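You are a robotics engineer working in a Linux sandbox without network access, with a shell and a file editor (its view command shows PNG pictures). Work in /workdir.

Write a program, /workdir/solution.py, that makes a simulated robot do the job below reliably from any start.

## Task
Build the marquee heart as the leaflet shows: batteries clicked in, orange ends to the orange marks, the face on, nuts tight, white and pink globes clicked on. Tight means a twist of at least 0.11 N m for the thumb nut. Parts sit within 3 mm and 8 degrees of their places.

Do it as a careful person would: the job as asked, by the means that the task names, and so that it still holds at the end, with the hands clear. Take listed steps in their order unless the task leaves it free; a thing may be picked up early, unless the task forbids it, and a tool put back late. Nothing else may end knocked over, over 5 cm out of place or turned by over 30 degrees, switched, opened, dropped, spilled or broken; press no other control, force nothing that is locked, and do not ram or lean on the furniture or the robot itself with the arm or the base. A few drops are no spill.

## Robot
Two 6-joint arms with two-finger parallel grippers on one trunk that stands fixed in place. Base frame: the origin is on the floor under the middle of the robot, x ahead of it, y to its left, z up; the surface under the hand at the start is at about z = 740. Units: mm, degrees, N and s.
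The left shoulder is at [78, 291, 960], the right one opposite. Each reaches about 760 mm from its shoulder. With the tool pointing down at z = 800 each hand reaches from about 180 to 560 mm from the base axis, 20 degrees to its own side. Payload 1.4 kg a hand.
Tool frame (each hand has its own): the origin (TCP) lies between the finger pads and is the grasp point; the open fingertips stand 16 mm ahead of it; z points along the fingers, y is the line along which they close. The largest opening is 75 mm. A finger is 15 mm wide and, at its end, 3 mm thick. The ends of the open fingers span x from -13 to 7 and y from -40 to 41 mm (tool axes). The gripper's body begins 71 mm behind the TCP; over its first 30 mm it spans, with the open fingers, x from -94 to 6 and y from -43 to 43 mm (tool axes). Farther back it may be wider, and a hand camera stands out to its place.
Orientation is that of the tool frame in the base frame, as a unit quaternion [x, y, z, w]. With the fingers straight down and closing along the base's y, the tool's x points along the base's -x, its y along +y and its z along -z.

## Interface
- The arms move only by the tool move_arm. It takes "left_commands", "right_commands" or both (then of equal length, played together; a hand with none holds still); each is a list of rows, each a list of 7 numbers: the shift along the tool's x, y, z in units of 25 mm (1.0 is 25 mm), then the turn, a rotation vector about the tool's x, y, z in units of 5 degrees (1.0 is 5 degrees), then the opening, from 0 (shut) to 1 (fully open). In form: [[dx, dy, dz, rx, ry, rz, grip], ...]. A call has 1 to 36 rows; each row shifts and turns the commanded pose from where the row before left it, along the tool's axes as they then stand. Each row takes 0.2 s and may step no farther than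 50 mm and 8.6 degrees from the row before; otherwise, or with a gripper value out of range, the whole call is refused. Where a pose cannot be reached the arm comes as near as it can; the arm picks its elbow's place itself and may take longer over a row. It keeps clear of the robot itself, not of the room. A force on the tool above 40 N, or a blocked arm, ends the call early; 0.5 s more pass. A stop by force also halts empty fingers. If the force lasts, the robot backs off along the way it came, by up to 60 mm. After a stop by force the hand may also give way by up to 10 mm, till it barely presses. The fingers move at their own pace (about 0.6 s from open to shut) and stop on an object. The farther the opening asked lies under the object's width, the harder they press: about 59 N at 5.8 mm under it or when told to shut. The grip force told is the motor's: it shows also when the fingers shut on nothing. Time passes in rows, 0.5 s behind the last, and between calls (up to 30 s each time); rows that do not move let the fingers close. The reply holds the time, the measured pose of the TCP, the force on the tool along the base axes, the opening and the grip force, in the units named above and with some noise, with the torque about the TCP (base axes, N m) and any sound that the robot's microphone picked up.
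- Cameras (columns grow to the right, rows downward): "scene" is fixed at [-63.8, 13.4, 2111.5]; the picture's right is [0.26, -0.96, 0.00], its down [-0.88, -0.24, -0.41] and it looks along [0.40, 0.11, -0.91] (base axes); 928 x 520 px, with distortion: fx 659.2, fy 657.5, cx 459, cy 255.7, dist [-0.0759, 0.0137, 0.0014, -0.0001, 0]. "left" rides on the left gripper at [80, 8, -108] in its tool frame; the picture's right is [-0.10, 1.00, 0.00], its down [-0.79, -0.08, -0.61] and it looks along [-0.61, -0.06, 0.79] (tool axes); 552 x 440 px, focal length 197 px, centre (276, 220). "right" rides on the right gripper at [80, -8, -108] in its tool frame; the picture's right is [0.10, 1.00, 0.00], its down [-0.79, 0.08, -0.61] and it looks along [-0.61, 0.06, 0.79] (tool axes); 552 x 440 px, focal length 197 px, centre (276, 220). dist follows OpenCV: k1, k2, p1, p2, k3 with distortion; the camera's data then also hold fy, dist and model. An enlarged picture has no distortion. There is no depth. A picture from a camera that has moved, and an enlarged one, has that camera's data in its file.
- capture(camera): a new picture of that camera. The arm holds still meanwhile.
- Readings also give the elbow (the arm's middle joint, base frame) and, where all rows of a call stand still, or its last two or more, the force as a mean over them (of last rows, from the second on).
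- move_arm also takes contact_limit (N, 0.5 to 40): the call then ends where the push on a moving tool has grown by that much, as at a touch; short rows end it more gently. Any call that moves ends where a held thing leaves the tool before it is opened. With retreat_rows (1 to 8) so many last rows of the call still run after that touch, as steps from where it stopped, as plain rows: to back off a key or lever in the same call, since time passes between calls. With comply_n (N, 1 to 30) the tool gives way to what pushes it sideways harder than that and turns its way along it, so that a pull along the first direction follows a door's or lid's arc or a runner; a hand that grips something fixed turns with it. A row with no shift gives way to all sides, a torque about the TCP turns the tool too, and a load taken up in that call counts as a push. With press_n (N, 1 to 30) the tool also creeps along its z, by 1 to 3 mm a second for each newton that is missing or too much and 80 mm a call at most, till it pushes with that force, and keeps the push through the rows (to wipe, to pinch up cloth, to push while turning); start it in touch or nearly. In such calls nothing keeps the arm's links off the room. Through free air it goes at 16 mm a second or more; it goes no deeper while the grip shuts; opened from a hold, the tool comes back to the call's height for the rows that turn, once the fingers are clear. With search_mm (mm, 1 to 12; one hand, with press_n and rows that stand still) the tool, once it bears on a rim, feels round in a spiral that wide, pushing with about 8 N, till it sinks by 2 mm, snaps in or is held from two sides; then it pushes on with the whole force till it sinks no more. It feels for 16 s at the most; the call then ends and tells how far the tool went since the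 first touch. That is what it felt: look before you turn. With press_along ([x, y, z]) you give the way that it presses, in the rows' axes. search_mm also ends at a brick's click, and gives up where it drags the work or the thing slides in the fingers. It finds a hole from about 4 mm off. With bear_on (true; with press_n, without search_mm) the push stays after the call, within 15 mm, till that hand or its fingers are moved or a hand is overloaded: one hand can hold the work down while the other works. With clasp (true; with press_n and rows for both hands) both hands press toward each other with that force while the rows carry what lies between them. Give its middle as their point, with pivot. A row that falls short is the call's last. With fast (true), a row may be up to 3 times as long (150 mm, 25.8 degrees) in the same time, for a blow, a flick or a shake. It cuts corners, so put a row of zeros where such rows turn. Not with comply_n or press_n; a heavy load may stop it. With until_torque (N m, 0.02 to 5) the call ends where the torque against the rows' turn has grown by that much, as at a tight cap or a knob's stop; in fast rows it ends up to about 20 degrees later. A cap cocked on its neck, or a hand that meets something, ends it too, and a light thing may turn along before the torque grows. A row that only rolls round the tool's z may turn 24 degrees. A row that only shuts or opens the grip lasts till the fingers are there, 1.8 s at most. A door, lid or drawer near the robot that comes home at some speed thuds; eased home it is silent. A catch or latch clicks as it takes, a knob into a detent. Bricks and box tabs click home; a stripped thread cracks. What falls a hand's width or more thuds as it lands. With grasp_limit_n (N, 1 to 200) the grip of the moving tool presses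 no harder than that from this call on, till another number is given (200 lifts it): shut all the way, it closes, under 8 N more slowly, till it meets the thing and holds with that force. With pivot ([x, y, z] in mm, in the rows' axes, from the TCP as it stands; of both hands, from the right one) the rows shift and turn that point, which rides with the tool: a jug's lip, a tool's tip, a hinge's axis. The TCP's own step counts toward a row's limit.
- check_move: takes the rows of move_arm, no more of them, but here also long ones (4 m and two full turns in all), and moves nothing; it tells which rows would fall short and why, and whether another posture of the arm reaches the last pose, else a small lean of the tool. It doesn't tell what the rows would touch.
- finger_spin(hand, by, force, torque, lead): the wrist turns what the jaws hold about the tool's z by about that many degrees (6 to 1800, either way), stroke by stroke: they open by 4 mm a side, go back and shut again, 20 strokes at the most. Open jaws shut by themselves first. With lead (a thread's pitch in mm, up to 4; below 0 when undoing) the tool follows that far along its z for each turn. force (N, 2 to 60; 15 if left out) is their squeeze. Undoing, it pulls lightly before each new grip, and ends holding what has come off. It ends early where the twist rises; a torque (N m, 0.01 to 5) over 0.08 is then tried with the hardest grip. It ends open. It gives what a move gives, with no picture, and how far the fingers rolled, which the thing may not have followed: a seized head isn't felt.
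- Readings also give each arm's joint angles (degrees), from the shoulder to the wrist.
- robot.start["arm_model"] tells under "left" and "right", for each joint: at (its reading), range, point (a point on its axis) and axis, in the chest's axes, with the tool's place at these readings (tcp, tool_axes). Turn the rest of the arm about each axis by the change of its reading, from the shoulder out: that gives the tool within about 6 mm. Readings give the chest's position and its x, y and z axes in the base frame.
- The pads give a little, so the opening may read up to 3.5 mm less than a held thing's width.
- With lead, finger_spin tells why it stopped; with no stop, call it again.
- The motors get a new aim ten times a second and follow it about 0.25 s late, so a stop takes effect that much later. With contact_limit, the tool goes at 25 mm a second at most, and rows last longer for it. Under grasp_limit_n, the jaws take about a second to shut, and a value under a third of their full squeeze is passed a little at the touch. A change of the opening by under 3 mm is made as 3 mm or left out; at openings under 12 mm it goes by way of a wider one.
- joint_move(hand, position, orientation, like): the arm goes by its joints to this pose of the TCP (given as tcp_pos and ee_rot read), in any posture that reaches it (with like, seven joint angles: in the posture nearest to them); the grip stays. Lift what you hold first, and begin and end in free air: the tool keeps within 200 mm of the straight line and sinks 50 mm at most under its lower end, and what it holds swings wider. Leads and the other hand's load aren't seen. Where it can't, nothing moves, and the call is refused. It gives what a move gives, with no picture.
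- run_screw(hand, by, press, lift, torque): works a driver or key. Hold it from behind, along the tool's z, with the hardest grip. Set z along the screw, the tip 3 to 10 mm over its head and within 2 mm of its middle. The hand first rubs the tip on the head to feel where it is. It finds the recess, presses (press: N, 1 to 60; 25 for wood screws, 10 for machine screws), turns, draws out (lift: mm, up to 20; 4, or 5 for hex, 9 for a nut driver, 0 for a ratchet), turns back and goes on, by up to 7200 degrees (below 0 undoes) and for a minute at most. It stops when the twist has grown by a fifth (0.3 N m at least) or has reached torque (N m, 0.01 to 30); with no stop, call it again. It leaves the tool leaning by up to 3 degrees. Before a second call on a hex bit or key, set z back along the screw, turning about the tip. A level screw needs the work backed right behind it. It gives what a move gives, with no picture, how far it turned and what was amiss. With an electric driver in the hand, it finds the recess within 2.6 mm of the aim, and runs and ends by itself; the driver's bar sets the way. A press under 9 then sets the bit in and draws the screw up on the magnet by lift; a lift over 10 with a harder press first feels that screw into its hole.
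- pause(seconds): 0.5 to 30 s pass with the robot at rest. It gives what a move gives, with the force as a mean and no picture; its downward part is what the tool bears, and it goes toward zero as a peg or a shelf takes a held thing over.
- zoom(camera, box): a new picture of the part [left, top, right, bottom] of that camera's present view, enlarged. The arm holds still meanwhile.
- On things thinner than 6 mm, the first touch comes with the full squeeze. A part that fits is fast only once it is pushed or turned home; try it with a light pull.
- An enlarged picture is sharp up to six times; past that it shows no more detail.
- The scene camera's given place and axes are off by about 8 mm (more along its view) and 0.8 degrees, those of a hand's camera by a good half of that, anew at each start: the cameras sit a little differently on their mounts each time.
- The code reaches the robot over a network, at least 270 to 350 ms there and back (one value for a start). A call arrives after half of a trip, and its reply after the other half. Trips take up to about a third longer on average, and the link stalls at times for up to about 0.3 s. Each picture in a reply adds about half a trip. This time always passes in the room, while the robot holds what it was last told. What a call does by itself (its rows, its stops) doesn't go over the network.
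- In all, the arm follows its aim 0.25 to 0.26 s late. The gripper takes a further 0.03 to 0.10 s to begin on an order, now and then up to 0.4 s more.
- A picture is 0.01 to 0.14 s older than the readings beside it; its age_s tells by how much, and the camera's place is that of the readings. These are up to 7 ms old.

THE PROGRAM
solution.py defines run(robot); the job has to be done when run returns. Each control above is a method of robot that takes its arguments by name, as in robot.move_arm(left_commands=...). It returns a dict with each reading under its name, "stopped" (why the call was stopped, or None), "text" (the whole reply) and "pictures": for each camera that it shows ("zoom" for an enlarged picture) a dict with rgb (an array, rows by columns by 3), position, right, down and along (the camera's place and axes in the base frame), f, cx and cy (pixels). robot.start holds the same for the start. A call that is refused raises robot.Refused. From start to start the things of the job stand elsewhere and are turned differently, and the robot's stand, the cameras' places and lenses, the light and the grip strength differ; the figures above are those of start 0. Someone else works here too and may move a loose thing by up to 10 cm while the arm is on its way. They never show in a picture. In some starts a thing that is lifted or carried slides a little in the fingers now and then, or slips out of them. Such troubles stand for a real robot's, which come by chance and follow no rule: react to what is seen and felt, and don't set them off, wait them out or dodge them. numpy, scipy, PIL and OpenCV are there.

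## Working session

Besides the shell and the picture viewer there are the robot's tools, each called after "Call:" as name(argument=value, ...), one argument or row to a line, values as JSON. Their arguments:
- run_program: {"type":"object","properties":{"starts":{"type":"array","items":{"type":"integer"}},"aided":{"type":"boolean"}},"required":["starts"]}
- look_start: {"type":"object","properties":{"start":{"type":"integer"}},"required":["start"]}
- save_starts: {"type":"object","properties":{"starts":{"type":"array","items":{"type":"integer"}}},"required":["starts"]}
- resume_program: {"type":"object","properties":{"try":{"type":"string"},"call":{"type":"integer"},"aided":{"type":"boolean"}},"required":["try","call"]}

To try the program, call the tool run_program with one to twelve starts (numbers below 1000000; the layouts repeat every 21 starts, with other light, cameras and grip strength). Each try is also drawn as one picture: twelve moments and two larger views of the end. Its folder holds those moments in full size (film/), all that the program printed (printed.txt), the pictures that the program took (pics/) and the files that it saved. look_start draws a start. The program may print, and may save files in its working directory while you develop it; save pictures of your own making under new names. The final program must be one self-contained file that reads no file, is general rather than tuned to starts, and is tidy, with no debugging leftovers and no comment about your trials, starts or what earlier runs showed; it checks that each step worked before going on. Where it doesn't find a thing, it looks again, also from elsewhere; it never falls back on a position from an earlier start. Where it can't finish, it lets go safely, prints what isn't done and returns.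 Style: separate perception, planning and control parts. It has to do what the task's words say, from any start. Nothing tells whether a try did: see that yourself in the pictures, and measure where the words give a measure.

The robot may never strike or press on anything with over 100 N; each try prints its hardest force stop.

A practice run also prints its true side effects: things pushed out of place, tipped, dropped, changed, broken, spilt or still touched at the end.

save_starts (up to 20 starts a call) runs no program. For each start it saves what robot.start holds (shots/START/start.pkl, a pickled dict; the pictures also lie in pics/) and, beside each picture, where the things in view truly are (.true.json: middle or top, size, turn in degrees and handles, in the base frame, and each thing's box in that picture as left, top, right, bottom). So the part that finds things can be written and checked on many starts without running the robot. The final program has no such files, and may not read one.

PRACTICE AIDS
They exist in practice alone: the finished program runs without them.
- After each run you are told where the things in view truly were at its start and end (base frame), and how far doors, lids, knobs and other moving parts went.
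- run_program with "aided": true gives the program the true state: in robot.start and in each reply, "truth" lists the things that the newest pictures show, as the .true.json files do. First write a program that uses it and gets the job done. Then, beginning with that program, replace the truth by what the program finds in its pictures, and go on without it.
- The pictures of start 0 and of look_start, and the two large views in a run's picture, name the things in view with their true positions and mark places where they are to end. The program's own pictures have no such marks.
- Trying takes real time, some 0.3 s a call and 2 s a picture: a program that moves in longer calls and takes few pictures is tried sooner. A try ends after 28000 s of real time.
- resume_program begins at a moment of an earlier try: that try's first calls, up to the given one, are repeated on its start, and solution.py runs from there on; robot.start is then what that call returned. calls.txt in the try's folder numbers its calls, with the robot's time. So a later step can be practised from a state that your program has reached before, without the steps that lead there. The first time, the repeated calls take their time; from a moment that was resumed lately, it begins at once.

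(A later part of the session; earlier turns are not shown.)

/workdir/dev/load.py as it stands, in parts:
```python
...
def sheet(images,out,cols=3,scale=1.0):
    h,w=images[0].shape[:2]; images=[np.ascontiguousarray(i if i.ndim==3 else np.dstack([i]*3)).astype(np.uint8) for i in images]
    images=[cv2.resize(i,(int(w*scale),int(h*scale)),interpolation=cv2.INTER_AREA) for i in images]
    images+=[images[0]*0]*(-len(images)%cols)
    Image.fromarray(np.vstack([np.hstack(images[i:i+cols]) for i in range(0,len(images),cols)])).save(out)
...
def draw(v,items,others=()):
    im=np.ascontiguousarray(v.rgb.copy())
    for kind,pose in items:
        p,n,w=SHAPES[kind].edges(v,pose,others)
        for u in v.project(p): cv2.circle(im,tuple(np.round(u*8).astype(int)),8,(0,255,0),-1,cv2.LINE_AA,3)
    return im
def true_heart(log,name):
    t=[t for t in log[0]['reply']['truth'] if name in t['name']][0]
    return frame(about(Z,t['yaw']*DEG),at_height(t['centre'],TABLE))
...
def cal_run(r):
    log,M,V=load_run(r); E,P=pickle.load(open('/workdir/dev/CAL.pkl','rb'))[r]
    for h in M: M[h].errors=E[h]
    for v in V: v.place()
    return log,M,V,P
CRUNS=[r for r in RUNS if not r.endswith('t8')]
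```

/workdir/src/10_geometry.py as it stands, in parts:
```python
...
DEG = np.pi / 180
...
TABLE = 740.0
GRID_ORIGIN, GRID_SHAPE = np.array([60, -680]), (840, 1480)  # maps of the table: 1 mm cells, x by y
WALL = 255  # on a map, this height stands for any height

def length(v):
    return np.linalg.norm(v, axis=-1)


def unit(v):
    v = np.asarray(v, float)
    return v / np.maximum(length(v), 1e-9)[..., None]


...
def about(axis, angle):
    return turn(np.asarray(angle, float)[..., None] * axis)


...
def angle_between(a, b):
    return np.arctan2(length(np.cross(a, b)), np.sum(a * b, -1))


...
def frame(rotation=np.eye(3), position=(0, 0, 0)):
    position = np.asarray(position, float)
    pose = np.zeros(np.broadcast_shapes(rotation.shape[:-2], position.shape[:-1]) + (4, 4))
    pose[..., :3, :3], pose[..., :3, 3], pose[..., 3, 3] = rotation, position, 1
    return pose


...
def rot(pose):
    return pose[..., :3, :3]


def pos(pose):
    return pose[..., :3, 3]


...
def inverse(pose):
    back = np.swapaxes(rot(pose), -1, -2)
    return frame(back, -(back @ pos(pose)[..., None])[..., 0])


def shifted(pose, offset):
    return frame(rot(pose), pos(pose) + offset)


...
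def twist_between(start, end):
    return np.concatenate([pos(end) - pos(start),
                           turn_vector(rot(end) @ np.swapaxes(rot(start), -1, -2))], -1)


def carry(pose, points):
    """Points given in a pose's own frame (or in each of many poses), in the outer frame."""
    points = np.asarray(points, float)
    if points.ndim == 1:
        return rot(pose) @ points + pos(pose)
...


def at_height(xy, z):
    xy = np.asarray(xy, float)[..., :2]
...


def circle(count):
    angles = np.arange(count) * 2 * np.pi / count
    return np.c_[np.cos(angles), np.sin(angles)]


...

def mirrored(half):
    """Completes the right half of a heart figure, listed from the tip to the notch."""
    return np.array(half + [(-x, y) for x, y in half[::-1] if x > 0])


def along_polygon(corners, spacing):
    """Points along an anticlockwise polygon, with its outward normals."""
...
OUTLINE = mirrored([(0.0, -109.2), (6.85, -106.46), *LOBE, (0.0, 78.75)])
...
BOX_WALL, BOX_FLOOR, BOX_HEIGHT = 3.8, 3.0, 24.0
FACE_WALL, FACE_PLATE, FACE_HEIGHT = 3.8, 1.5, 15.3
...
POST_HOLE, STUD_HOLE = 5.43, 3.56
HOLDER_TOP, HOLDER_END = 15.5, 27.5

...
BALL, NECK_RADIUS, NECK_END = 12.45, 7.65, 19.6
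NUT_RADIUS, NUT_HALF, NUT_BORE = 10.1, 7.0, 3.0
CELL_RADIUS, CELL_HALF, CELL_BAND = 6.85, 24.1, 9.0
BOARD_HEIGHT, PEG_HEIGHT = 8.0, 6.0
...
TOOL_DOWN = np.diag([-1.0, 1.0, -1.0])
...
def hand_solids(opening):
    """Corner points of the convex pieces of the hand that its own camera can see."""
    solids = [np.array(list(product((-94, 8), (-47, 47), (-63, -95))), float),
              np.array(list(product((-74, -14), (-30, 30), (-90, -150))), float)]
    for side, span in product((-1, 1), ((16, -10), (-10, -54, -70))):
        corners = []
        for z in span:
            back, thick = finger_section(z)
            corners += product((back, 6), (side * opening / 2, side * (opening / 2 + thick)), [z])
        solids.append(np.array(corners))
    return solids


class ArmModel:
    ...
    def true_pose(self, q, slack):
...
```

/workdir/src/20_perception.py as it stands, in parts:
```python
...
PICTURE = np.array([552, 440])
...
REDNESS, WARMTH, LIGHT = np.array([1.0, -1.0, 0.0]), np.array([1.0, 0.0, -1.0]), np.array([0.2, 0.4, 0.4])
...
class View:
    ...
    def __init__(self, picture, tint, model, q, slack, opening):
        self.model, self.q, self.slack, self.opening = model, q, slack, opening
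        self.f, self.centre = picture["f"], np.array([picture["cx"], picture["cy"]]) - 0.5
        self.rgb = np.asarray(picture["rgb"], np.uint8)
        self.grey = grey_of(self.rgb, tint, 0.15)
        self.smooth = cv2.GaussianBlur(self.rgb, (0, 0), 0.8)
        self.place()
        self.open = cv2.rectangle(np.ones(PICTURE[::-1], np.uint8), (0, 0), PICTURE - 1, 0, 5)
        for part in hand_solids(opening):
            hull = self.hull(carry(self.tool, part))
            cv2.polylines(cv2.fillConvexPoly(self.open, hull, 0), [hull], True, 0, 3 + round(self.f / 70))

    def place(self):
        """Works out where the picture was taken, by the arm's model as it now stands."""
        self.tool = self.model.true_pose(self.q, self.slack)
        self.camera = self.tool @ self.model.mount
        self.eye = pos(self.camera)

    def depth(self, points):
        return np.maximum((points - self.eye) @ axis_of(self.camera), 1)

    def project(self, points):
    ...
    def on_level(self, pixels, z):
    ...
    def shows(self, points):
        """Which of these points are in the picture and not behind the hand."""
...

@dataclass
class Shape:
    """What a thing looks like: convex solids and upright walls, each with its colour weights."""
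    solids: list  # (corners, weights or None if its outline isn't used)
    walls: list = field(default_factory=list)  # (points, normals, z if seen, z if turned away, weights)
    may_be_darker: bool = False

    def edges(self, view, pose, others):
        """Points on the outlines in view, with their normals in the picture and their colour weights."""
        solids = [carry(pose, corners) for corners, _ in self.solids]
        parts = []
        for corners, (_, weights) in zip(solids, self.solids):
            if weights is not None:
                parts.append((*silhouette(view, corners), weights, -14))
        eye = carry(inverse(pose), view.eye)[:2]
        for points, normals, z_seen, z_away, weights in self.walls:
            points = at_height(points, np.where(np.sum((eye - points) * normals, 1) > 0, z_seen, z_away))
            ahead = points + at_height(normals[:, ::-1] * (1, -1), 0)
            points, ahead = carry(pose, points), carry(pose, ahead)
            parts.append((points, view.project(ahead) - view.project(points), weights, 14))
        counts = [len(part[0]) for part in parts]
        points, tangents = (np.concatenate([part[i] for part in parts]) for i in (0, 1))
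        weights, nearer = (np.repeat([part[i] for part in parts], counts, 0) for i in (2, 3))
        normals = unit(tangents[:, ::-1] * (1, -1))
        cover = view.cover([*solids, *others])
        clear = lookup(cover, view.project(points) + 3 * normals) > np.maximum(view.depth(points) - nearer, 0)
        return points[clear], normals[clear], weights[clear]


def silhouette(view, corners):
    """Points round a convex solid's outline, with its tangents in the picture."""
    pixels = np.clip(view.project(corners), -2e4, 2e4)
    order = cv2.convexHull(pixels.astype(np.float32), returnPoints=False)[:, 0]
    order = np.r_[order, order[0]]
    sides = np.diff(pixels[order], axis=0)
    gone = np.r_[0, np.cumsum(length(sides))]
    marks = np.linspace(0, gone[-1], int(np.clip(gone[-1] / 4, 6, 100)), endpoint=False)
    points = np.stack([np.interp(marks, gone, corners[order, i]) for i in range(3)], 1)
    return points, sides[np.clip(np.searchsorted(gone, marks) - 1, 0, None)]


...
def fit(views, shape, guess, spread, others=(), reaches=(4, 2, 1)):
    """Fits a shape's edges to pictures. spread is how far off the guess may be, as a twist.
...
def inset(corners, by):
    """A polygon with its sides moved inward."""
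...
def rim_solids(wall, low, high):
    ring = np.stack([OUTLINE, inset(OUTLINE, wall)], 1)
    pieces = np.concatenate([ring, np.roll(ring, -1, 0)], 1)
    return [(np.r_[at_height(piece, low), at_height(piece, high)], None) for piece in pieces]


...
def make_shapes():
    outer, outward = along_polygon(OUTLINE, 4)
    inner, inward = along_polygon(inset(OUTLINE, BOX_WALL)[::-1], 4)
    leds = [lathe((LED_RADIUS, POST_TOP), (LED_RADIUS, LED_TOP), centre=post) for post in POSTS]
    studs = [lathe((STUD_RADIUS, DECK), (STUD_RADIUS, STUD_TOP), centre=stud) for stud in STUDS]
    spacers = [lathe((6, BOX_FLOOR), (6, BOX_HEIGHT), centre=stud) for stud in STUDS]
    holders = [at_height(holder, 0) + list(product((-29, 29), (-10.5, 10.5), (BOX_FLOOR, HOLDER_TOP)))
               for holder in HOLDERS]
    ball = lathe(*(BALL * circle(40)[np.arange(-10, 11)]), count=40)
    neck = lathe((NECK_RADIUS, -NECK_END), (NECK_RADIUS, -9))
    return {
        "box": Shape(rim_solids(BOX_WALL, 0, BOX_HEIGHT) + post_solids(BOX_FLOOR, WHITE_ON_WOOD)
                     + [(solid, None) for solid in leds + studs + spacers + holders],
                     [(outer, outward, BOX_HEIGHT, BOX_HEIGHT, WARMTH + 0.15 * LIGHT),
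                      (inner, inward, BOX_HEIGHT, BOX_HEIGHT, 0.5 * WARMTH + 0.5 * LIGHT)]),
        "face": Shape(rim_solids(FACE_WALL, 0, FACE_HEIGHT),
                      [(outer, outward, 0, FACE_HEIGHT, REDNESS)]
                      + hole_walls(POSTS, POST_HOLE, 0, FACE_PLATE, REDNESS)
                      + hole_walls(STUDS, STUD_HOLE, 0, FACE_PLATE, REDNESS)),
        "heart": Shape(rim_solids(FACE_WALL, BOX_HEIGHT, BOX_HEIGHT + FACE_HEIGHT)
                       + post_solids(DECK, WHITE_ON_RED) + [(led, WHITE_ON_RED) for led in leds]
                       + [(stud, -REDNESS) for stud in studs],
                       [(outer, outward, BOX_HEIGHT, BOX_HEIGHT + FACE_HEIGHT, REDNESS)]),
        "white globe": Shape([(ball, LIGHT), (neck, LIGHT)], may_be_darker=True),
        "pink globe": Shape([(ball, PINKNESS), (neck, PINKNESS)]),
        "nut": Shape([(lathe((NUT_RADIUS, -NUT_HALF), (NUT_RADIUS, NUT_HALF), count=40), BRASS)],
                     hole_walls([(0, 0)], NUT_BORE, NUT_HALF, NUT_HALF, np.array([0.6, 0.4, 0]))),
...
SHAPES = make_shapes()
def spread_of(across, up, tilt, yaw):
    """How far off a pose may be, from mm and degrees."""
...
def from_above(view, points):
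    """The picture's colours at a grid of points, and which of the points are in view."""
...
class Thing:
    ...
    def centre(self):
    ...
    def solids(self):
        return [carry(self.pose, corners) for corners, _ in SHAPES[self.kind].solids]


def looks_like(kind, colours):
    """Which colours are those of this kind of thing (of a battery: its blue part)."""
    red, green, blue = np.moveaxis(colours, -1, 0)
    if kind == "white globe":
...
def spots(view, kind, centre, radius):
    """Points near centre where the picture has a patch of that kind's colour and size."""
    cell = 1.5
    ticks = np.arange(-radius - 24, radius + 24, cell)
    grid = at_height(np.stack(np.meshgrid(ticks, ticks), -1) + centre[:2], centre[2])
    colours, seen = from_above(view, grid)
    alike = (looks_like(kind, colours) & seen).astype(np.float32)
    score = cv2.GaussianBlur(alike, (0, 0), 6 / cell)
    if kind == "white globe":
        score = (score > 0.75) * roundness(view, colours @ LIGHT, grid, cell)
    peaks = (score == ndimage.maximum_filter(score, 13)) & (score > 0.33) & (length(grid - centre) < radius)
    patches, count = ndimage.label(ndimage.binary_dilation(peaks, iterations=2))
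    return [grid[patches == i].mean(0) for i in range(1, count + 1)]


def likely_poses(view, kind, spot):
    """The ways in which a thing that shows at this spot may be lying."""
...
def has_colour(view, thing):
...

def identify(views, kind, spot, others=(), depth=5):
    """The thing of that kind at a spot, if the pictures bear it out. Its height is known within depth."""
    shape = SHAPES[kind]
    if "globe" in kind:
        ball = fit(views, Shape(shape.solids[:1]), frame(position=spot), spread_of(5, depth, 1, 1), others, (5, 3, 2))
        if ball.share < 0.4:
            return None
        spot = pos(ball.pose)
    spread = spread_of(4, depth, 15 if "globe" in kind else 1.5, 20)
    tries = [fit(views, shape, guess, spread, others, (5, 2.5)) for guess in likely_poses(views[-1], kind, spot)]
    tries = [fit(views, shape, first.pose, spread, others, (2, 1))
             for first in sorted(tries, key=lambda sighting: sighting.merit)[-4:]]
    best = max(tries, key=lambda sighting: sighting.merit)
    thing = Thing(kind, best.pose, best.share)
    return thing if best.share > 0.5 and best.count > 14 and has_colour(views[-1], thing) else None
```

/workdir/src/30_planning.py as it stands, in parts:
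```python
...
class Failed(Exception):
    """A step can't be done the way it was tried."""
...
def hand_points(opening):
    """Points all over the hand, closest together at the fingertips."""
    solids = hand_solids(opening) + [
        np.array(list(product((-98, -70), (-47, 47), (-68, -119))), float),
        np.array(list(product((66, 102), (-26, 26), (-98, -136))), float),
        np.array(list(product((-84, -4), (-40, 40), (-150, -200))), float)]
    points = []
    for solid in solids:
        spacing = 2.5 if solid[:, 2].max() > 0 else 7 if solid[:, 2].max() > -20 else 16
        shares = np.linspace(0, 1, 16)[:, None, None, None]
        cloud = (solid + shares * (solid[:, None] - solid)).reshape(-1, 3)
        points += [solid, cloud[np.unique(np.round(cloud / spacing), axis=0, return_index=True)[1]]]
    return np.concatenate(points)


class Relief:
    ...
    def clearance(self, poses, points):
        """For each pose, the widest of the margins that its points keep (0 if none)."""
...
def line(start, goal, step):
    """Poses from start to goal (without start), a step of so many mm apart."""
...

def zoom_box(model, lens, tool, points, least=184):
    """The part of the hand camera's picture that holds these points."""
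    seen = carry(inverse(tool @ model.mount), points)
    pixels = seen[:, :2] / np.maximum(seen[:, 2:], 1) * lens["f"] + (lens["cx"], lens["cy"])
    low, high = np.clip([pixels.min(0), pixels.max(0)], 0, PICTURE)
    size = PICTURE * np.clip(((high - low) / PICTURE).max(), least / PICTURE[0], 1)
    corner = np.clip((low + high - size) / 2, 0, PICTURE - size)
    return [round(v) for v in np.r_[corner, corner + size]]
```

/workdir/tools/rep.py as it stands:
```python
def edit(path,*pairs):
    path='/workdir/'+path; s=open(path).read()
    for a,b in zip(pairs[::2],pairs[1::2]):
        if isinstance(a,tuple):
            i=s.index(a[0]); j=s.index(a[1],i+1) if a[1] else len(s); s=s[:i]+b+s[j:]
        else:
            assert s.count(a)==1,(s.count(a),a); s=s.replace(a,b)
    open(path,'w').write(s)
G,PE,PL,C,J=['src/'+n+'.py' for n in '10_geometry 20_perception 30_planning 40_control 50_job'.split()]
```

```bash
cd /workdir
cat > /tmp/ed.py <<'P'
exec(open('/workdir/tools/rep.py').read())
edit(G,"HOLDER_TOP, HOLDER_END = 15.5, 27.5","HOLDER_FLOOR, HOLDER_TOP, HOLDER_GAP, HOLDER_END = 5.0, 15.5, 12.5, 29.0",
'''def mirrored(half):''','''def block(xs, ys, zs):
    return np.array(list(product(xs, ys, zs)), float)


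def prism(corners, low, high):
    return np.r_[at_height(corners, low), at_height(corners, high)]


def mirrored(half):''',
("    solids = [np.array(list(product((-94, 8)","    for side, span"),'''    solids = [block((-94, 8), (-47, 47), (-63, -95)), block((-74, -14), (-30, 30), (-90, -150))]
''')
edit(PE,'''    may_be_darker: bool = False
''','''    slabs: list = field(default_factory=list)  # solids that hide nothing
    may_be_darker: bool = False
''',
"[(np.r_[at_height(piece, low), at_height(piece, high)], None) for piece in pieces]","[(prism(piece, low, high), None) for piece in pieces]",
("    holders = [at_height(holder","    ball = lathe"),'''    holders = [block((side * HOLDER_GAP, side * HOLDER_END), (y - 10.5, y + 10.5), (BOX_FLOOR, HOLDER_TOP))
               for _, y in HOLDERS for side in (-1, 1)]
    beds = [block((-HOLDER_END, HOLDER_END), (y - 10.5, y + 10.5), (BOX_FLOOR, HOLDER_FLOOR)) for _, y in HOLDERS]
    halves = [OUTLINE[side * OUTLINE[:, 0] >= 0] for side in (-1, 1)]
''',
"0.5 * WARMTH + 0.5 * LIGHT)]),","0.5 * WARMTH + 0.5 * LIGHT)],\n                     beds + [prism(half, 0, BOX_FLOOR) for half in halves]),",
"STUD_HOLE, 0, FACE_PLATE, REDNESS)),","STUD_HOLE, 0, FACE_PLATE, REDNESS),\n                      [prism(half, 0, FACE_PLATE) for half in halves]),",
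'''        return [carry(self.pose, corners) for corners, _ in SHAPES[self.kind].solids]
''','''        return [carry(self.pose, corners) for corners, _ in SHAPES[self.kind].solids]

    @property
    def bulk(self):
        return self.solids + [carry(self.pose, corners) for corners in SHAPES[self.kind].slabs]
''')
edit(PL,("    solids = hand_solids(opening) + [","    points = []"),'''    camera = carry(frame(about(Y, -37.6 * DEG), (80, 0, -108)), block((-12, 12), (-22, 22), (2, -24)))
    solids = hand_solids(opening) + [camera, block((-98, -70), (-47, 47), (-68, -119)),
                                     block((-84, -4), (-40, 40), (-150, -200))]
''',
'''def zoom_box(''','''@dataclass
class Grip:
    """How a kind of thing is taken."""
    width: float  # of the thing between the fingers
    force: float
    holds: np.ndarray  # its poses in the tool frame
    costs: np.ndarray  # of each hold
    gaps: np.ndarray  # for each hold, how far the fingers open to get round the thing
    spins: int = 72  # how many turns about its own axis are tried
    cant: float = 3 * DEG  # how far the line between the fingers may be off the level


def leaning(degrees):
    """Turns of a thing in the tool frame: upright under an upright tool, then leant about the tool's y."""
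    return about(Y, np.asarray(degrees) * DEG) @ TOOL_DOWN


def make_grips():
    lean, skew = np.array(list(product(np.arange(-142.5, 143, 7.5), range(-75, 76, 15)))).T
    globe = Grip(2 * BALL, 25, frame(leaning(lean) @ about(X, skew * DEG), (-1, 0, 8.5)),
                 np.interp(abs(skew), (0, 15, 30, 45), (0, 0.1, 0.5, 2)), np.interp(abs(skew), (15, 45), (35, 48)))

    def by_fingertips(lean, depth, aside=0):
        """Holds in which the fingers' lowest corner is at a depth under the thing's origin."""
        angle = np.minimum(np.abs(lean), 45) * DEG
        rise = 5 * np.cos(angle) + 5.5 * np.sin(angle) - depth
        return frame(leaning(lean), (0, 0, 11)) @ frame(position=aside * X - rise[:, None] * Z)

    lean = np.arange(-45, 46, 7.5)
    nut = Grip(2 * NUT_RADIUS, 25, by_fingertips(lean, 4), 0 * lean, 0 * lean + 31)

    lean = np.arange(-30, 31, 7.5)
    holds = np.concatenate([by_fingertips(lean, 4, aside) @ frame(about(Y, way * np.pi / 2))
                            for aside in (1, 3, 5) for way in (-1, 1)])
    battery = Grip(2 * CELL_RADIUS, 45, holds, np.zeros(len(holds)), np.full(len(holds), 23), cant=21 * DEG)

    points, normals = along_polygon(inset(OUTLINE, FACE_WALL / 2), 14)
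    arms = points - (0, 14)
    twisting = np.abs(arms[:, 0] * normals[:, 1] - arms[:, 1] * normals[:, 0])
    costs = twisting / 40 + (points[:, 1] > -10) + length(arms) / 100
    usable = (twisting < 42) & (np.abs(points[:, 0]) > 22)
    walls = frame(about(Z, np.arctan2(-normals[:, 0], normals[:, 1])), at_height(points, FACE_HEIGHT))[usable]
    pinches = by_fingertips(np.arange(-30, 31, 10), 11)
    holds = np.concatenate([pinch @ frame(about(Z, half)) @ inverse(walls) for pinch in pinches for half in (0, np.pi)])
    face = Grip(FACE_WALL, 200, holds, np.resize(costs[usable], len(holds)), np.full(len(holds), 15), 1, 25 * DEG)
    return {"white globe": globe, "pink globe": globe, "nut": nut, "battery": battery, "face": face}


GRIPS = make_grips()


def way_out(tools):
    """The direction nearest to upward in which the open fingers slide off a thing."""
    across = tools[..., :3, 1]
    return unit(Z - across * across[..., 2:])


def ways_to_hold(grip, pose):
    """The tool poses that hold a thing at this pose from above, and the number of the hold of each."""
    spun = pose @ frame(about(Z, np.arange(grip.spins) * 2 * np.pi / grip.spins))
    up = spun[:, 2, :3] @ np.swapaxes(rot(grip.holds), 1, 2)
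    hold, spin = np.nonzero((np.abs(up[..., 1]) < np.sin(grip.cant)) & (up[..., 2] < -0.5) & (up[..., 0] < 0.75))
    return spun[spin] @ inverse(grip.holds[hold]), hold


def strain(model, tools):
    """A cost for tool poses that grows with their tilt and toward the limits of the arm."""
    leeway = np.minimum(model.leeway(tools), model.leeway(shifted(tools, 50 * Z)) + 1)
    return np.where(leeway > 1.5, 4 / np.maximum(leeway, 1), np.inf) + 1.5 * (1 + tools[:, 2, 2])


def crowding(relief, tools, gaps):
    """A cost for tool poses that grows as the hand, opened by these gaps, comes near to anything."""
    costs = np.zeros(len(tools))
    for gap in set(gaps):
        points, these = hand_points(gap), gaps == gap
        tips = relief.clearance(tools[these], points[points[:, 2] > -12])
        rest = relief.clearance(tools[these], points[points[:, 2] <= -12])
        costs[these] = np.where((tips > 0) & (rest > 2), 1.5 / tips.clip(1) ** 2 + 3 / rest.clip(1), np.inf)
    return costs


class Station:
    """A pose of a thing with, for each arm and hold, the best tool pose for having it there."""

    def __init__(self, models, grip, pose, surcharge=0.0):
        self.grip, self.pose, self.checked = grip, pose, False
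        self.tools, self.holds = ways_to_hold(grip, pose)
        self.prices = np.array([strain(model, self.tools) for model in models])
        self.prices += (surcharge + np.zeros((len(models), len(grip.holds))))[:, self.holds]
        self.tabulate()

    def tabulate(self):
        self.costs = np.full((len(self.prices), len(self.grip.holds)), np.inf)
        for costs, prices in zip(self.costs, self.prices):
            np.minimum.at(costs, self.holds, prices)

    def check(self, relief):
        """Adds what the things around it cost."""
        live = np.isfinite(self.prices).any(0)
        self.prices[:, live] += crowding(relief, self.tools[live], self.grip.gaps[self.holds[live]])
        self.checked = True
        self.tabulate()

    def tool(self, arm, hold):
        return self.tools[np.argmin(np.where(self.holds == hold, self.prices[arm], np.inf))]


@dataclass
class Transfer:
    """One arm takes a thing up and puts it down."""
    arm: int
    hold: int
    source: Station
    target: Station
    cost: float  # of the whole chain of transfers that begins with this one


def plan_transfer(relief, sources, rests, goal, last_legs):
    """The first transfer of the cheapest chain from a source, by way of any rests, to the goal.

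    last_legs tells from which poses a thing may be taken straight to the goal.
    """
    stations = sources + rests + [goal]
    direct = np.array([0 if last_legs(station.pose) else np.inf for station in stations])
    while True:
        costs = np.array([(station.costs + (1 + goal.grip.costs) / 2).ravel() for station in stations], np.float32)
        legs = np.array([(row + costs).min(1) for row in costs])
        legs[:, :len(sources)] = np.inf
        legs[:, -1] += direct
        remaining = np.r_[np.full(len(stations) - 1, np.inf), 0]
        for _ in range(5):
            remaining[:-1] = (legs + remaining)[:-1].min(1)
        chain = [np.argmin(remaining[:len(sources)])]
        if np.isinf(remaining[chain[0]]):
            raise Failed("no hand can get at it")
        while stations[chain[-1]] is not goal:
            chain.append(np.argmin(legs[chain[-1]] + remaining))
        unchecked = [stations[i] for i in chain if not stations[i].checked]
        if not unchecked:
            arm, hold = np.unravel_index(np.argmin(costs[chain[0]] + costs[chain[1]]), goal.costs.shape)
            return Transfer(arm, hold, stations[chain[0]], stations[chain[1]], remaining[chain[0]])
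        for station in unchecked:
            station.check(relief)


def zoom_box(''')
P
python /tmp/ed.py; python - <<'P'
exec(open('/workdir/dev/load.py').read())
print({k:len(g.holds) for k,g in GRIPS.items()},len(hand_points(35)))
log,M,V,P=cal_run('011_start0'); sheet([v.rgb for v in V if v.tag=='wide'],'/tmp/m1.png',4,0.6)
P
```

```text
{'white globe': 429, 'pink globe': 429, 'nut': 13, 'battery': 54, 'face': 336} 1351
```

View /tmp/m1.png

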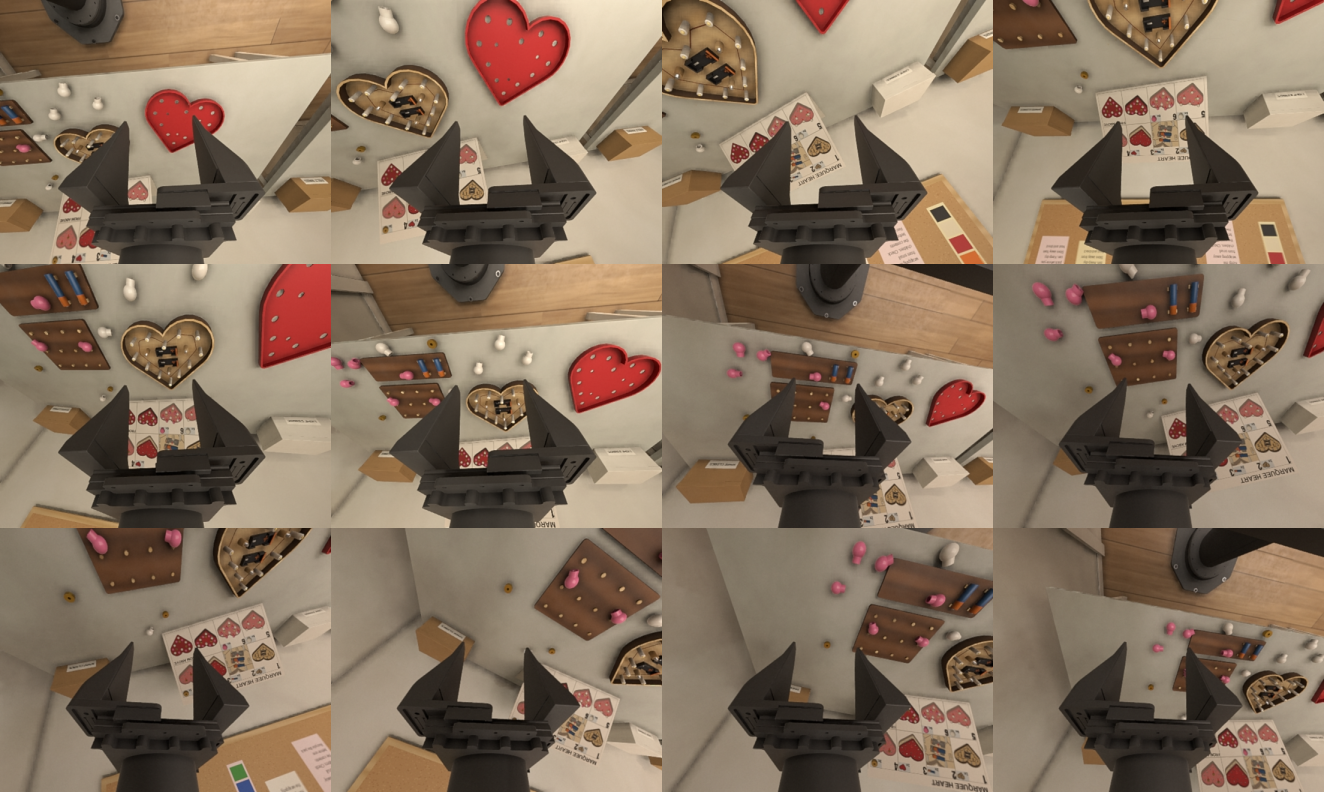

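```bash
cd /workdir && cat > /tmp/a.py <<'P'
exec(open('/workdir/dev/load.py').read())
def mosaic(views,height):
    grid=at_height(np.stack(np.indices(GRID_SHAPE),-1)[::2,::2]+GRID_ORIGIN+0.5,TABLE+height)
    total,weights=0,1e-30
    for view in views:
        colours,seen=from_above(view,grid)
        sight=view.eye-grid
        w=(seen*(view.f**0.3*sight[...,2]**2/length(sight)**3*60)**8)[...,None]
        total,weights=total+w*colours,weights+w
    return (total/weights).astype(np.float32)
ims=[]
for r in CRUNS:
    log,M,V,P=cal_run(r); t=time.time(); m=mosaic([v for v in V if v.tag in('wide','survey')],8); print(time.time()-t)
    ims.append(np.clip(m*160,0,255)[::-1,::-1])
sheet(ims,'/tmp/m1.png',2,0.9)
P
python /tmp/a.py
```

```text
0.7735567092895508
0.7251274585723877
0.7396187782287598
0.7868270874023438
0.7523946762084961
0.7254550457000732
```

View /tmp/m1.png

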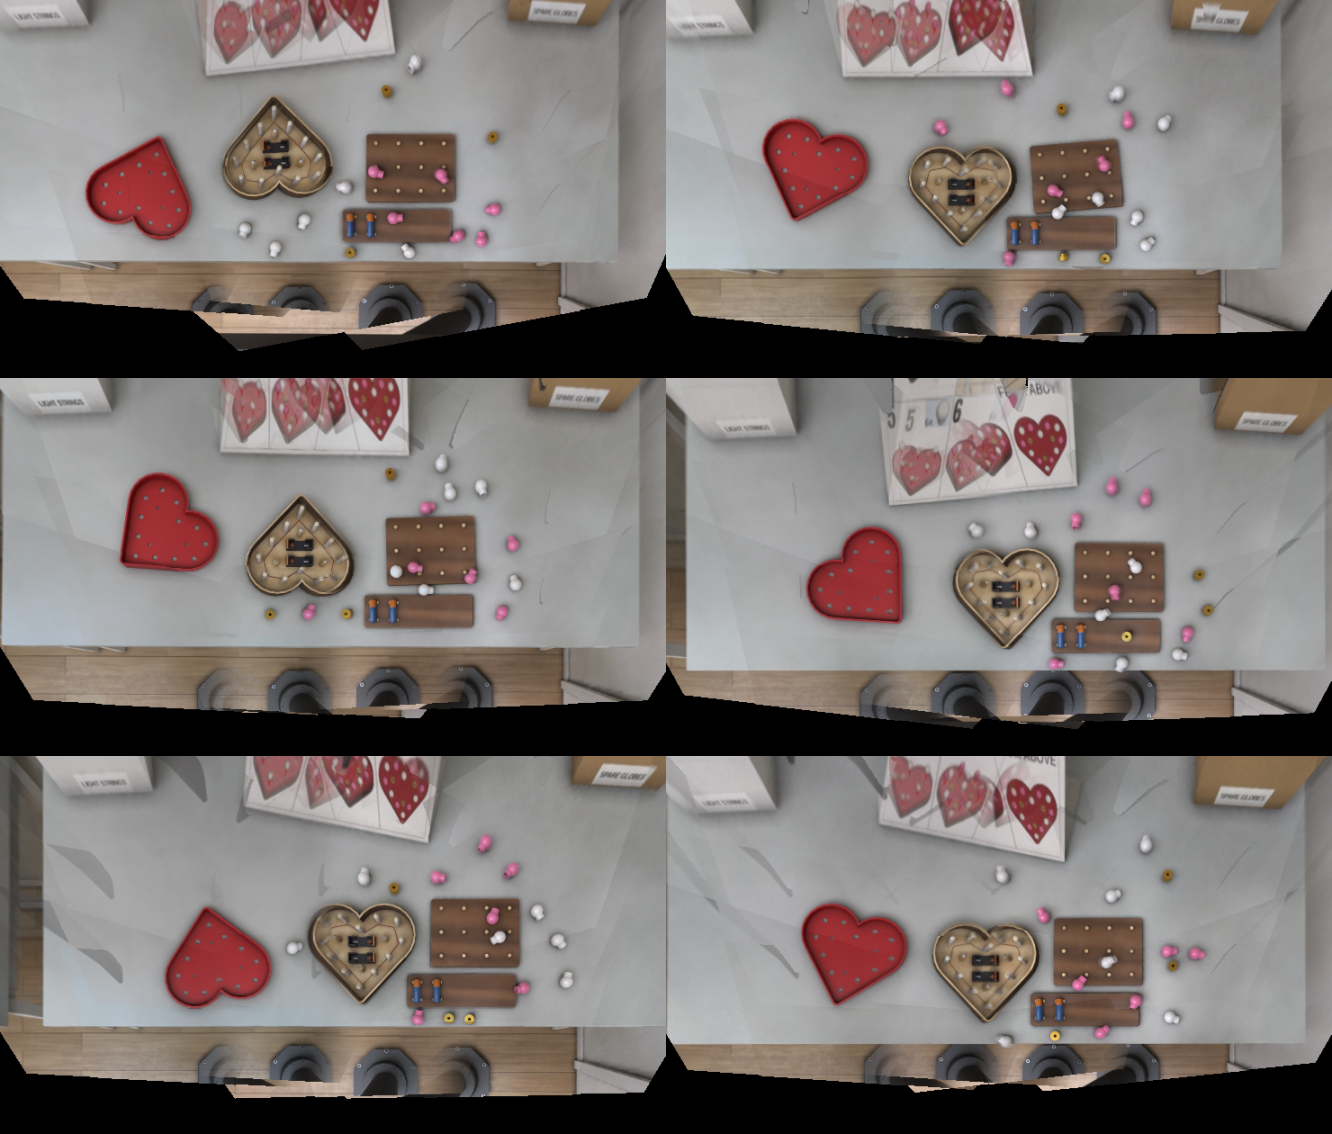

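```bash
cd /workdir && cat > /tmp/ed.py <<'P'
exec(open('/workdir/tools/rep.py').read())
edit(PE,("        self.place()\n","    def depth("),'''        self.place()

    def place(self):
        """Works out where the picture was taken and what the hand hides, by the arm's model as it stands."""
        self.tool = self.model.true_pose(self.q, self.slack)
        self.camera = self.tool @ self.model.mount
        self.eye = pos(self.camera)
        self.open = cv2.rectangle(np.ones(PICTURE[::-1], np.uint8), (0, 0), PICTURE - 1, 0, 5)
        for part in hand_solids(self.opening):
            hull = self.hull(carry(self.tool, part))
            cv2.polylines(cv2.fillConvexPoly(self.open, hull, 0), [hull], True, 0, 3 + round(self.f / 70))

''',
("def identify(",None),'''def identify(views, kind, spot, others=(), depth=5):
    """The thing of that kind at a spot, if the pictures bear it out. Its height is known within depth."""
    shape = SHAPES[kind]
    if "globe" in kind:
        ball = Shape(shape.solids[:1], may_be_darker=shape.may_be_darker)
        ball = fit(views, ball, frame(position=spot), spread_of(5, depth, 1, 1), others, (5, 3, 2))
        if ball.share < 0.35:
            return None
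        spot = pos(ball.pose)
    spread = spread_of(4, depth, 15 if "globe" in kind else 1.5, 20)
    tries = [fit(views, shape, guess, spread, others, (5, 2.5)) for guess in likely_poses(views[-1], kind, spot)]
    tries = [fit(views, shape, first.pose, spread, others, (2, 1))
             for first in sorted(tries, key=lambda sighting: sighting.merit)[-4:]]
    best = max(tries, key=lambda sighting: sighting.merit)
    thing = Thing(kind, best.pose, best.share)
    return thing if best.share > 0.5 and best.count > 14 and has_colour(views[-1], thing) else None


def sharpness(view, points):
    """How well a picture shows these points: from near, from above and enlarged."""
    sight = view.eye - points
    return view.shows(points) * 60 * view.f ** 0.3 * sight[..., 2] ** 2 / length(sight) ** 3


def mosaic(views, height):
    """The colours of the map's cells at a height over the table, each from the pictures that show it best."""
    grid = at_height(GRID[::2, ::2] + 0.5, TABLE + height)
    total, weights = 0, 1e-30
    for view in views:
        weight = sharpness(view, grid)[..., None] ** 10
        total, weights = total + weight * view.colours(view.project(grid)), weights + weight
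    return cv2.resize(np.float32(total / weights), GRID_SHAPE[::-1])


def patches(mask, width, area):
    """The outlines of a mask's patches that are at least so wide and so large."""
    solid = cv2.morphologyEx(np.uint8(mask), cv2.MORPH_OPEN, np.ones((width, width)))
    outlines = cv2.findContours(solid, cv2.RETR_EXTERNAL, cv2.CHAIN_APPROX_SIMPLE)[0]
    return [outline for outline in outlines if cv2.contourArea(outline) >= area]


def filled(outline):
    return cv2.fillPoly(np.zeros(GRID_SHAPE, np.uint8), [np.int32(np.round(outline))], 1) > 0


def rectangle_round(outline):
    return filled(cv2.boxPoints(cv2.minAreaRect(outline)))


def distance_from(mask):
    return cv2.distanceTransform(np.uint8(~mask), cv2.DIST_L2, 5)


def footprint(heart):
    return filled((carry(heart.pose, at_height(OUTLINE, 0))[:, :2] - GRID_ORIGIN)[:, ::-1])


class Scene:
    """What is known of the table and of the things on it."""

    def __init__(self):
        x, y = np.moveaxis(GRID, -1, 0)
        self.walls = WALL * np.uint8((y < -590) | ((x < 80) & (np.abs(y) < 220)))
        self.ground = np.maximum(self.walls, np.uint8(np.clip(2 * (x - 600), 40, WALL)))
        self.level = np.zeros(GRID_SHAPE, np.uint8)  # the height of what things lie on
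        self.open_table = np.ones(GRID_SHAPE, bool)
        self.box = self.face = None
        self.parts = []

    @property
    def things(self):
        return [thing for thing in (self.box, self.face, *self.parts) if thing]

    def solids_near(self, point, radius, but=()):
        return [solid for thing in self.things if thing not in but
                for solid in thing.solids if length(solid[0] - point) < radius]

    def map_table(self, views):
        """Finds the table's edge, the boards with their pegs, and the leaflet and the cartons behind."""
        red, green, blue = np.moveaxis(mosaic(views, BOARD_HEIGHT + 2), -1, 0)
        x, y = np.moveaxis(GRID, -1, 0)
        grey = (np.abs(red - blue) < 0.16 * green) & (green > 0.65)
        table = x >= GRID_ORIGIN[0] + np.argmax(grey.mean(1) > 0.55)
        spare = table & (distance_from(footprint(self.box) | footprint(self.face)) > 14)

        tall = (x > 880) | ((x > 720) & (y > 470))
        pictures = patches(spare & (x > 580) & (green < 0.8 * red) & (blue > 0.9 * green), 9, 2500)
        if pictures:
            tall |= distance_from(rectangle_round(np.concatenate(pictures))) < 20
        boards = np.zeros(GRID_SHAPE, bool)
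        for outline in patches(spare & ~tall & (blue < 0.75 * red) & (blue < green) & (green > 0.55 * red), 13, 3000):
            patch = filled(outline)
            if x[patch].min() > 650:
                tall |= patch
            else:
                rectangle = rectangle_round(outline)
                boards |= rectangle if patch.sum() > 0.7 * rectangle.sum() else patch
        wood = np.median(green[boards]) if boards.any() else 1
        pegs = boards & (green > 1.45 * wood) & (blue < 0.85 * green) & (blue > 0.55 * green)

        self.level = np.uint8(BOARD_HEIGHT * boards)
        heights = self.level + PEG_HEIGHT * pegs + 2.2 * np.cumsum(tall, 0)
        self.ground = np.maximum(self.walls, np.uint8(heights.clip(max=WALL)))
        self.open_table = table & (self.ground < 30)

    def spot_things(self, views, kind, centre=None, radius=170):
        """Things of a kind that show in the pictures and aren't known yet, the best seen first."""
        found = []
        for view in views:
            middle = view.on_level(PICTURE * (0.5, 0.35), TABLE + 14) if centre is None else centre
            for spot in spots(view, kind, middle, radius):
                known = [thing.centre for thing in self.parts + found if thing.kind == kind]
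                if not on_map(self.open_table, spot) or any(in_line(view, spot, point) for point in known):
                    continue
                helpers = sorted((other for other in views if other.shows(spot) and length(other.eye - view.eye) > 60),
                                 key=lambda other: sharpness(other, spot))[-2:]
                others = self.solids_near(spot, 50)
                thing = identify([view], kind, spot, others, 8)
                if thing and helpers:
                    thing = identify([*helpers, view], kind, thing.centre, others, 8) or thing
                found += [thing] if thing else []
        return sorted(found, key=lambda thing: -thing.quality)


def in_line(view, a, b):
    """Whether two points show at nearly the same place."""
    return length(view.project(a) - view.project(b)) * view.depth(a) / view.f < 17
''')
edit(G,'''WALL = 255''','''GRID = np.int16(np.stack(np.indices(GRID_SHAPE), -1) + GRID_ORIGIN)
WALL = 255''','''def circle(count):''','''def on_map(layer, points):
    cells = np.round(np.asarray(points)[..., :2] - GRID_ORIGIN).astype(int)
    return layer.ravel()[np.ravel_multi_index((cells[..., 0], cells[..., 1]), GRID_SHAPE, mode="clip")]


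def circle(count):''')
edit(PE,'''    patches, count = ndimage.label(ndimage.binary_dilation(peaks, iterations=2))
    return [grid[patches == i]''','''    labels, count = ndimage.label(ndimage.binary_dilation(peaks, iterations=2))
    return [grid[labels == i]''')
P
python /tmp/ed.py; cat > dev/t_stock.py <<'P'
exec(open('/workdir/dev/load.py').read())
ims=[]
for r in CRUNS:
    log,M,V,P=cal_run(r); t0=time.time(); S=Scene(); S.box,S.face=Thing('box',P[0]),Thing('face',P[1])
    W=[v for v in V if v.tag in('wide','survey')]; S.map_table(W); t1=time.time()
    T=[t for t in log[0]['reply']['truth'] if 'globe' in t['name']]; off=twist_between(true_heart(log,'box'),P[0])[:3]
    im=np.clip(mosaic(W,10)*160,0,255).astype(np.uint8); e=cv2.morphologyEx(np.minimum(S.ground,20)+30*np.uint8(S.open_table),cv2.MORPH_GRADIENT,np.ones((2,2)))>3; im[e]=(0,255,0)
    out=[]
    for kind in ('white globe','pink globe','nut','battery'):
        F=S.spot_things([v for v in W if v.tag=='survey'],kind); S.parts+=F; out.append(f'\n  {kind} {len(F)}:')
        for t in F:
            u=min(T,key=lambda u:length(u['centre']+off-t.centre))
            out.append(f"q{t.quality:.2f} z{t.centre[2]-740:.0f} t{angle_between(t.axis,Z)/DEG:.0f}"+(f"/{u['tilt']}" if length(u['centre']+off-t.centre)<14 else '')+',')
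            a,b=((p[:2]-GRID_ORIGIN)[::-1].astype(int) for p in (t.centre,t.centre-25*t.axis)); cv2.line(im,a,b,(0,0,255),2); cv2.circle(im,a,18,(0,0,255),1)
    print(r,round(t1-t0,1),round(time.time()-t1,1),*out)
    ims.append(im[140:,100:1300][::-1,::-1])
sheet(ims,'/tmp/m1.png',2,0.55)
P
python dev/t_stock.py
```

```text
011_start0 0.8 5.6 
  white globe 5: q0.96 z9 t92/91, q0.94 z10 t91/91, q0.82 z10 t77/75, q0.80 z10 t98/75, q0.61 z9 t13/75, 
  pink globe 6: q1.00 z4 t90/91, q0.98 z16 t83/91, q0.96 z5 t89/91, q0.90 z16 t90/91, q0.80 z16 t74/76, q0.62 z7 t104/96, 
  nut 3: q0.82 z4 t2, q0.64 z5 t1, q0.60 z6 t0, 
  battery 2: q0.76 z15 t90, q0.74 z15 t90,
011_start3 0.9 5.8 
  white globe 5: q1.00 z13 t75/75, q0.94 z14 t81/94, q0.81 z9 t73/75, q0.76 z8 t71/76, q0.74 z17 t84/91, 
  pink globe 6: q1.00 z10 t75/75, q0.98 z11 t88/91, q0.94 z13 t55/91, q0.93 z11 t91/91, q0.85 z18 t89/91, q0.83 z11 t85/77, 
  nut 3: q0.85 z6 t1, q0.72 z6 t2, q0.65 z8 t90, 
  battery 2: q0.95 z15 t91, q0.93 z15 t91,
011_start17 0.8 5.4 
  white globe 5: q1.00 z30 t1/0, q0.95 z9 t77/75, q0.91 z9 t78/74, q0.91 z9 t91/91, q0.91 z9 t86/91, 
  pink globe 6: q1.00 z16 t86/90, q0.97 z14 t73/75, q0.97 z8 t89/91, q0.93 z9 t75/75, q0.90 z17 t90/91, q0.84 z10 t91/91, 
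  nut 3: q0.78 z5 t1, q0.75 z8 t1, q0.73 z4 t1, 
  battery 2: q0.83 z15 t91, q0.83 z26 t90,
011_start26 0.8 5.3 
  white globe 7: q1.00 z13 t94/91, q0.99 z10 t90/91, q0.91 z15 t87/91, q0.91 z11 t94/97, q0.68 z11 t76/75, q0.61 z11 t69/75, q0.54 z17 t35, 
  pink globe 5: q0.99 z9 t127/91, q0.97 z16 t90/91, q0.95 z10 t87/91, q0.89 z8 t109/75, q0.81 z10 t85/91, 
  nut 3: q1.00 z2 t1, q0.96 z5 t2, q0.70 z14 t1, 
  battery 2: q0.96 z8 t90, q0.92 z13 t90,
011_start31 0.8 5.3 
  white globe 6: q1.00 z13 t80/75, q0.95 z17 t90/91, q0.94 z7 t118/91, q0.94 z11 t90/91, q0.90 z9 t124/91, q0.84 z12 t73/75, 
  pink globe 6: q1.00 z11 t87/91, q1.00 z10 t80/75, q0.98 z6 t101/103, q0.98 z18 t89/91, q0.96 z9 t85/91, q0.81 z7 t88/91, 
  nut 3: q0.89 z5 t2, q0.76 z6 t3, q0.70 z6 t2, 
  battery 2: q0.77 z10 t90, q0.74 z10 t91,
011_start35 0.9 5.6 
  white globe 8: q0.98 z12 t74/75, q0.92 z17 t93/91, q0.83 z12 t90/91, q0.79 z11 t75/75, q0.76 z11 t86/91, q0.64 z21 t66, q0.60 z11 t84/75, q0.51 z12 t79, 
  pink globe 6: q1.00 z9 t74/76, q0.98 z17 t93/91, q0.97 z9 t87/91, q0.93 z18 t89/91, q0.91 z10 t88/92, q0.78 z11 t117/121, 
  nut 3: q1.00 z12 t2, q0.96 z5 t3, q0.82 z12 t0, 
  battery 2: q0.98 z12 t90, q0.97 z13 t90,
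```

View /tmp/m1.png

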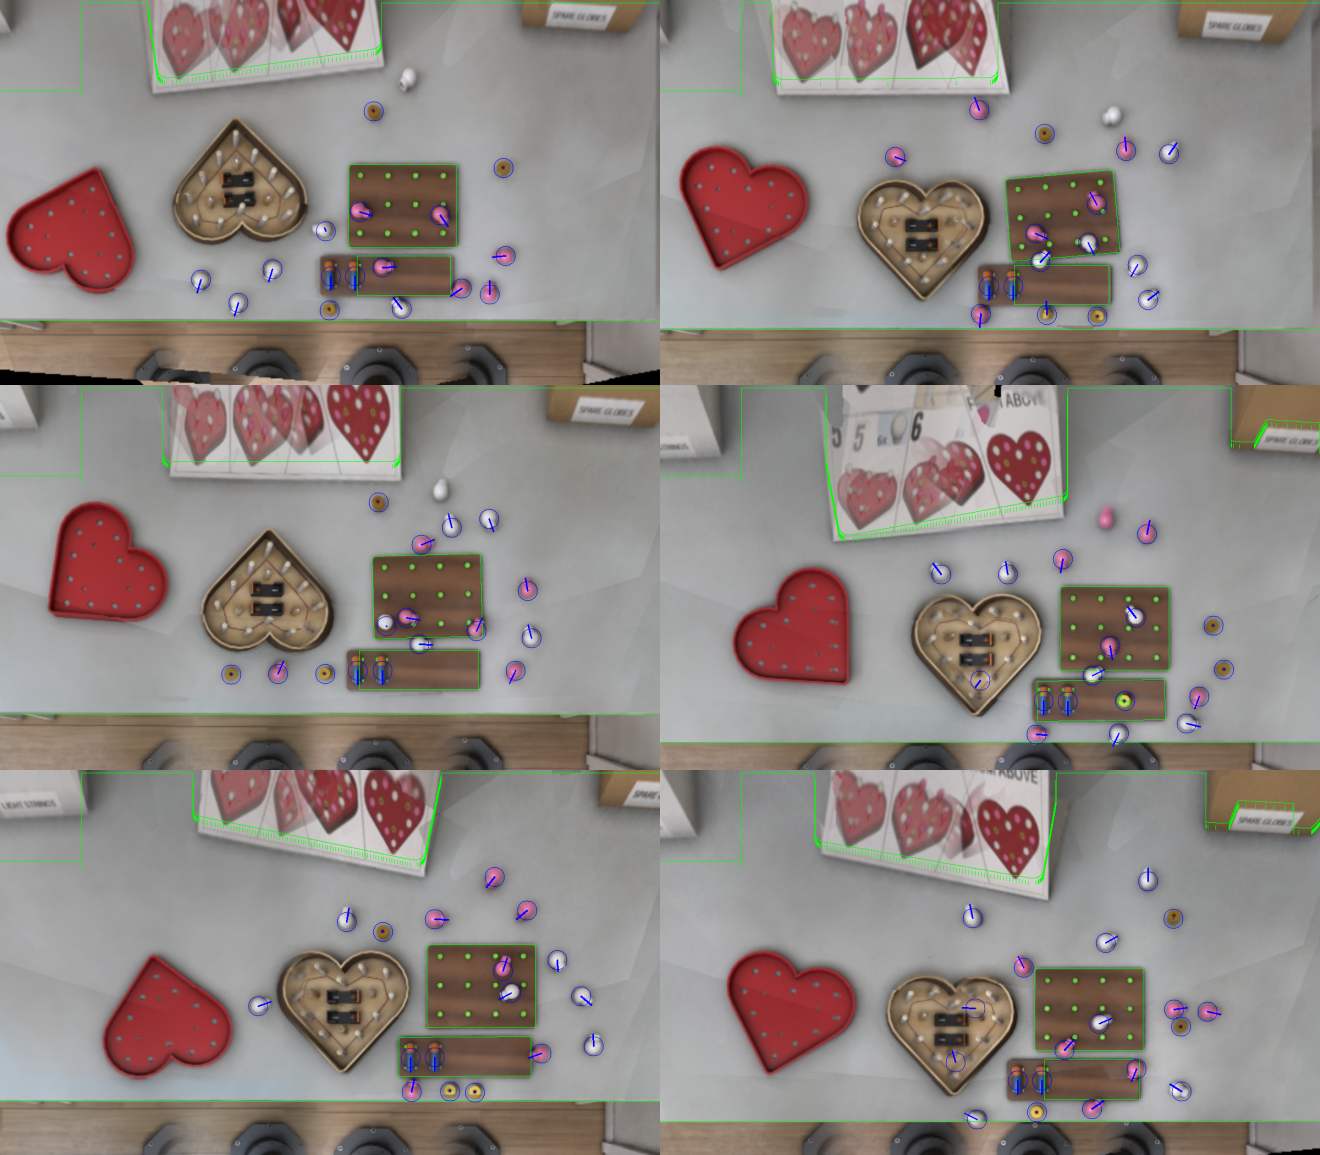

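```bash
cd /workdir && cat > /tmp/a.py <<'P'
exec(open('/workdir/dev/load.py').read())
outer,outward=along_polygon(OUTLINE,4); zs=np.arange(-9,30,0.5)
for r in CRUNS[:4]:
    log,M,V,P=cal_run(r)
    for k,p in zip(('box','face'),P):
        prof=[]
        for v in V:
            if v.tag==k:
                eye=carry(inverse(p),v.eye); lean=np.sum((eye[:2]-outer)*outward,1)/eye[2]
                pts=carry(p,at_height(outer[lean>0.3],0)); pts=pts[v.shows(pts)]
                if len(pts): prof.append(v.colours(v.project(pts[:,None]+zs[:,None]*Z)))
        if not prof: continue
        m=np.median(np.concatenate(prof),0); g=np.gradient(m[:,1]); print(r,k,'edge at',zs[np.argmin(g)],(m[4:24:2,1]*100).round())
P
python /tmp/a.py; python - <<'P'
exec(open('/workdir/dev/load.py').read())
log,M,V,P=cal_run('011_start17'); v=[v for v in V if v.tag=='face']; b=[v for v in V if v.tag=='box']
sheet([draw(v[1],[('face',P[1])]),draw(v[2],[('face',P[1])])],'/tmp/m1.png',2,1.0)
P
```

```text
011_start0 box edge at -3.0 [64. 63. 59. 53. 43. 34. 28. 25. 23. 23.]
011_start0 face edge at 0.0 [49. 47. 45. 43. 41. 39. 36. 30. 24. 20.]
011_start3 box edge at -3.5 [59. 57. 55. 51. 39. 30. 21. 18. 18. 19.]
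011_start3 face edge at -2.5 [55. 54. 53. 50. 46. 39. 33. 28. 26. 25.]
011_start17 box edge at -2.0 [39. 37. 36. 34. 30. 25. 21. 18. 17. 17.]
011_start26 box edge at -2.5 [66. 65. 62. 57. 48. 38. 32. 30. 30. 30.]
011_start26 face edge at -1.0 [72. 71. 69. 67. 63. 56. 47. 38. 32. 30.]
```

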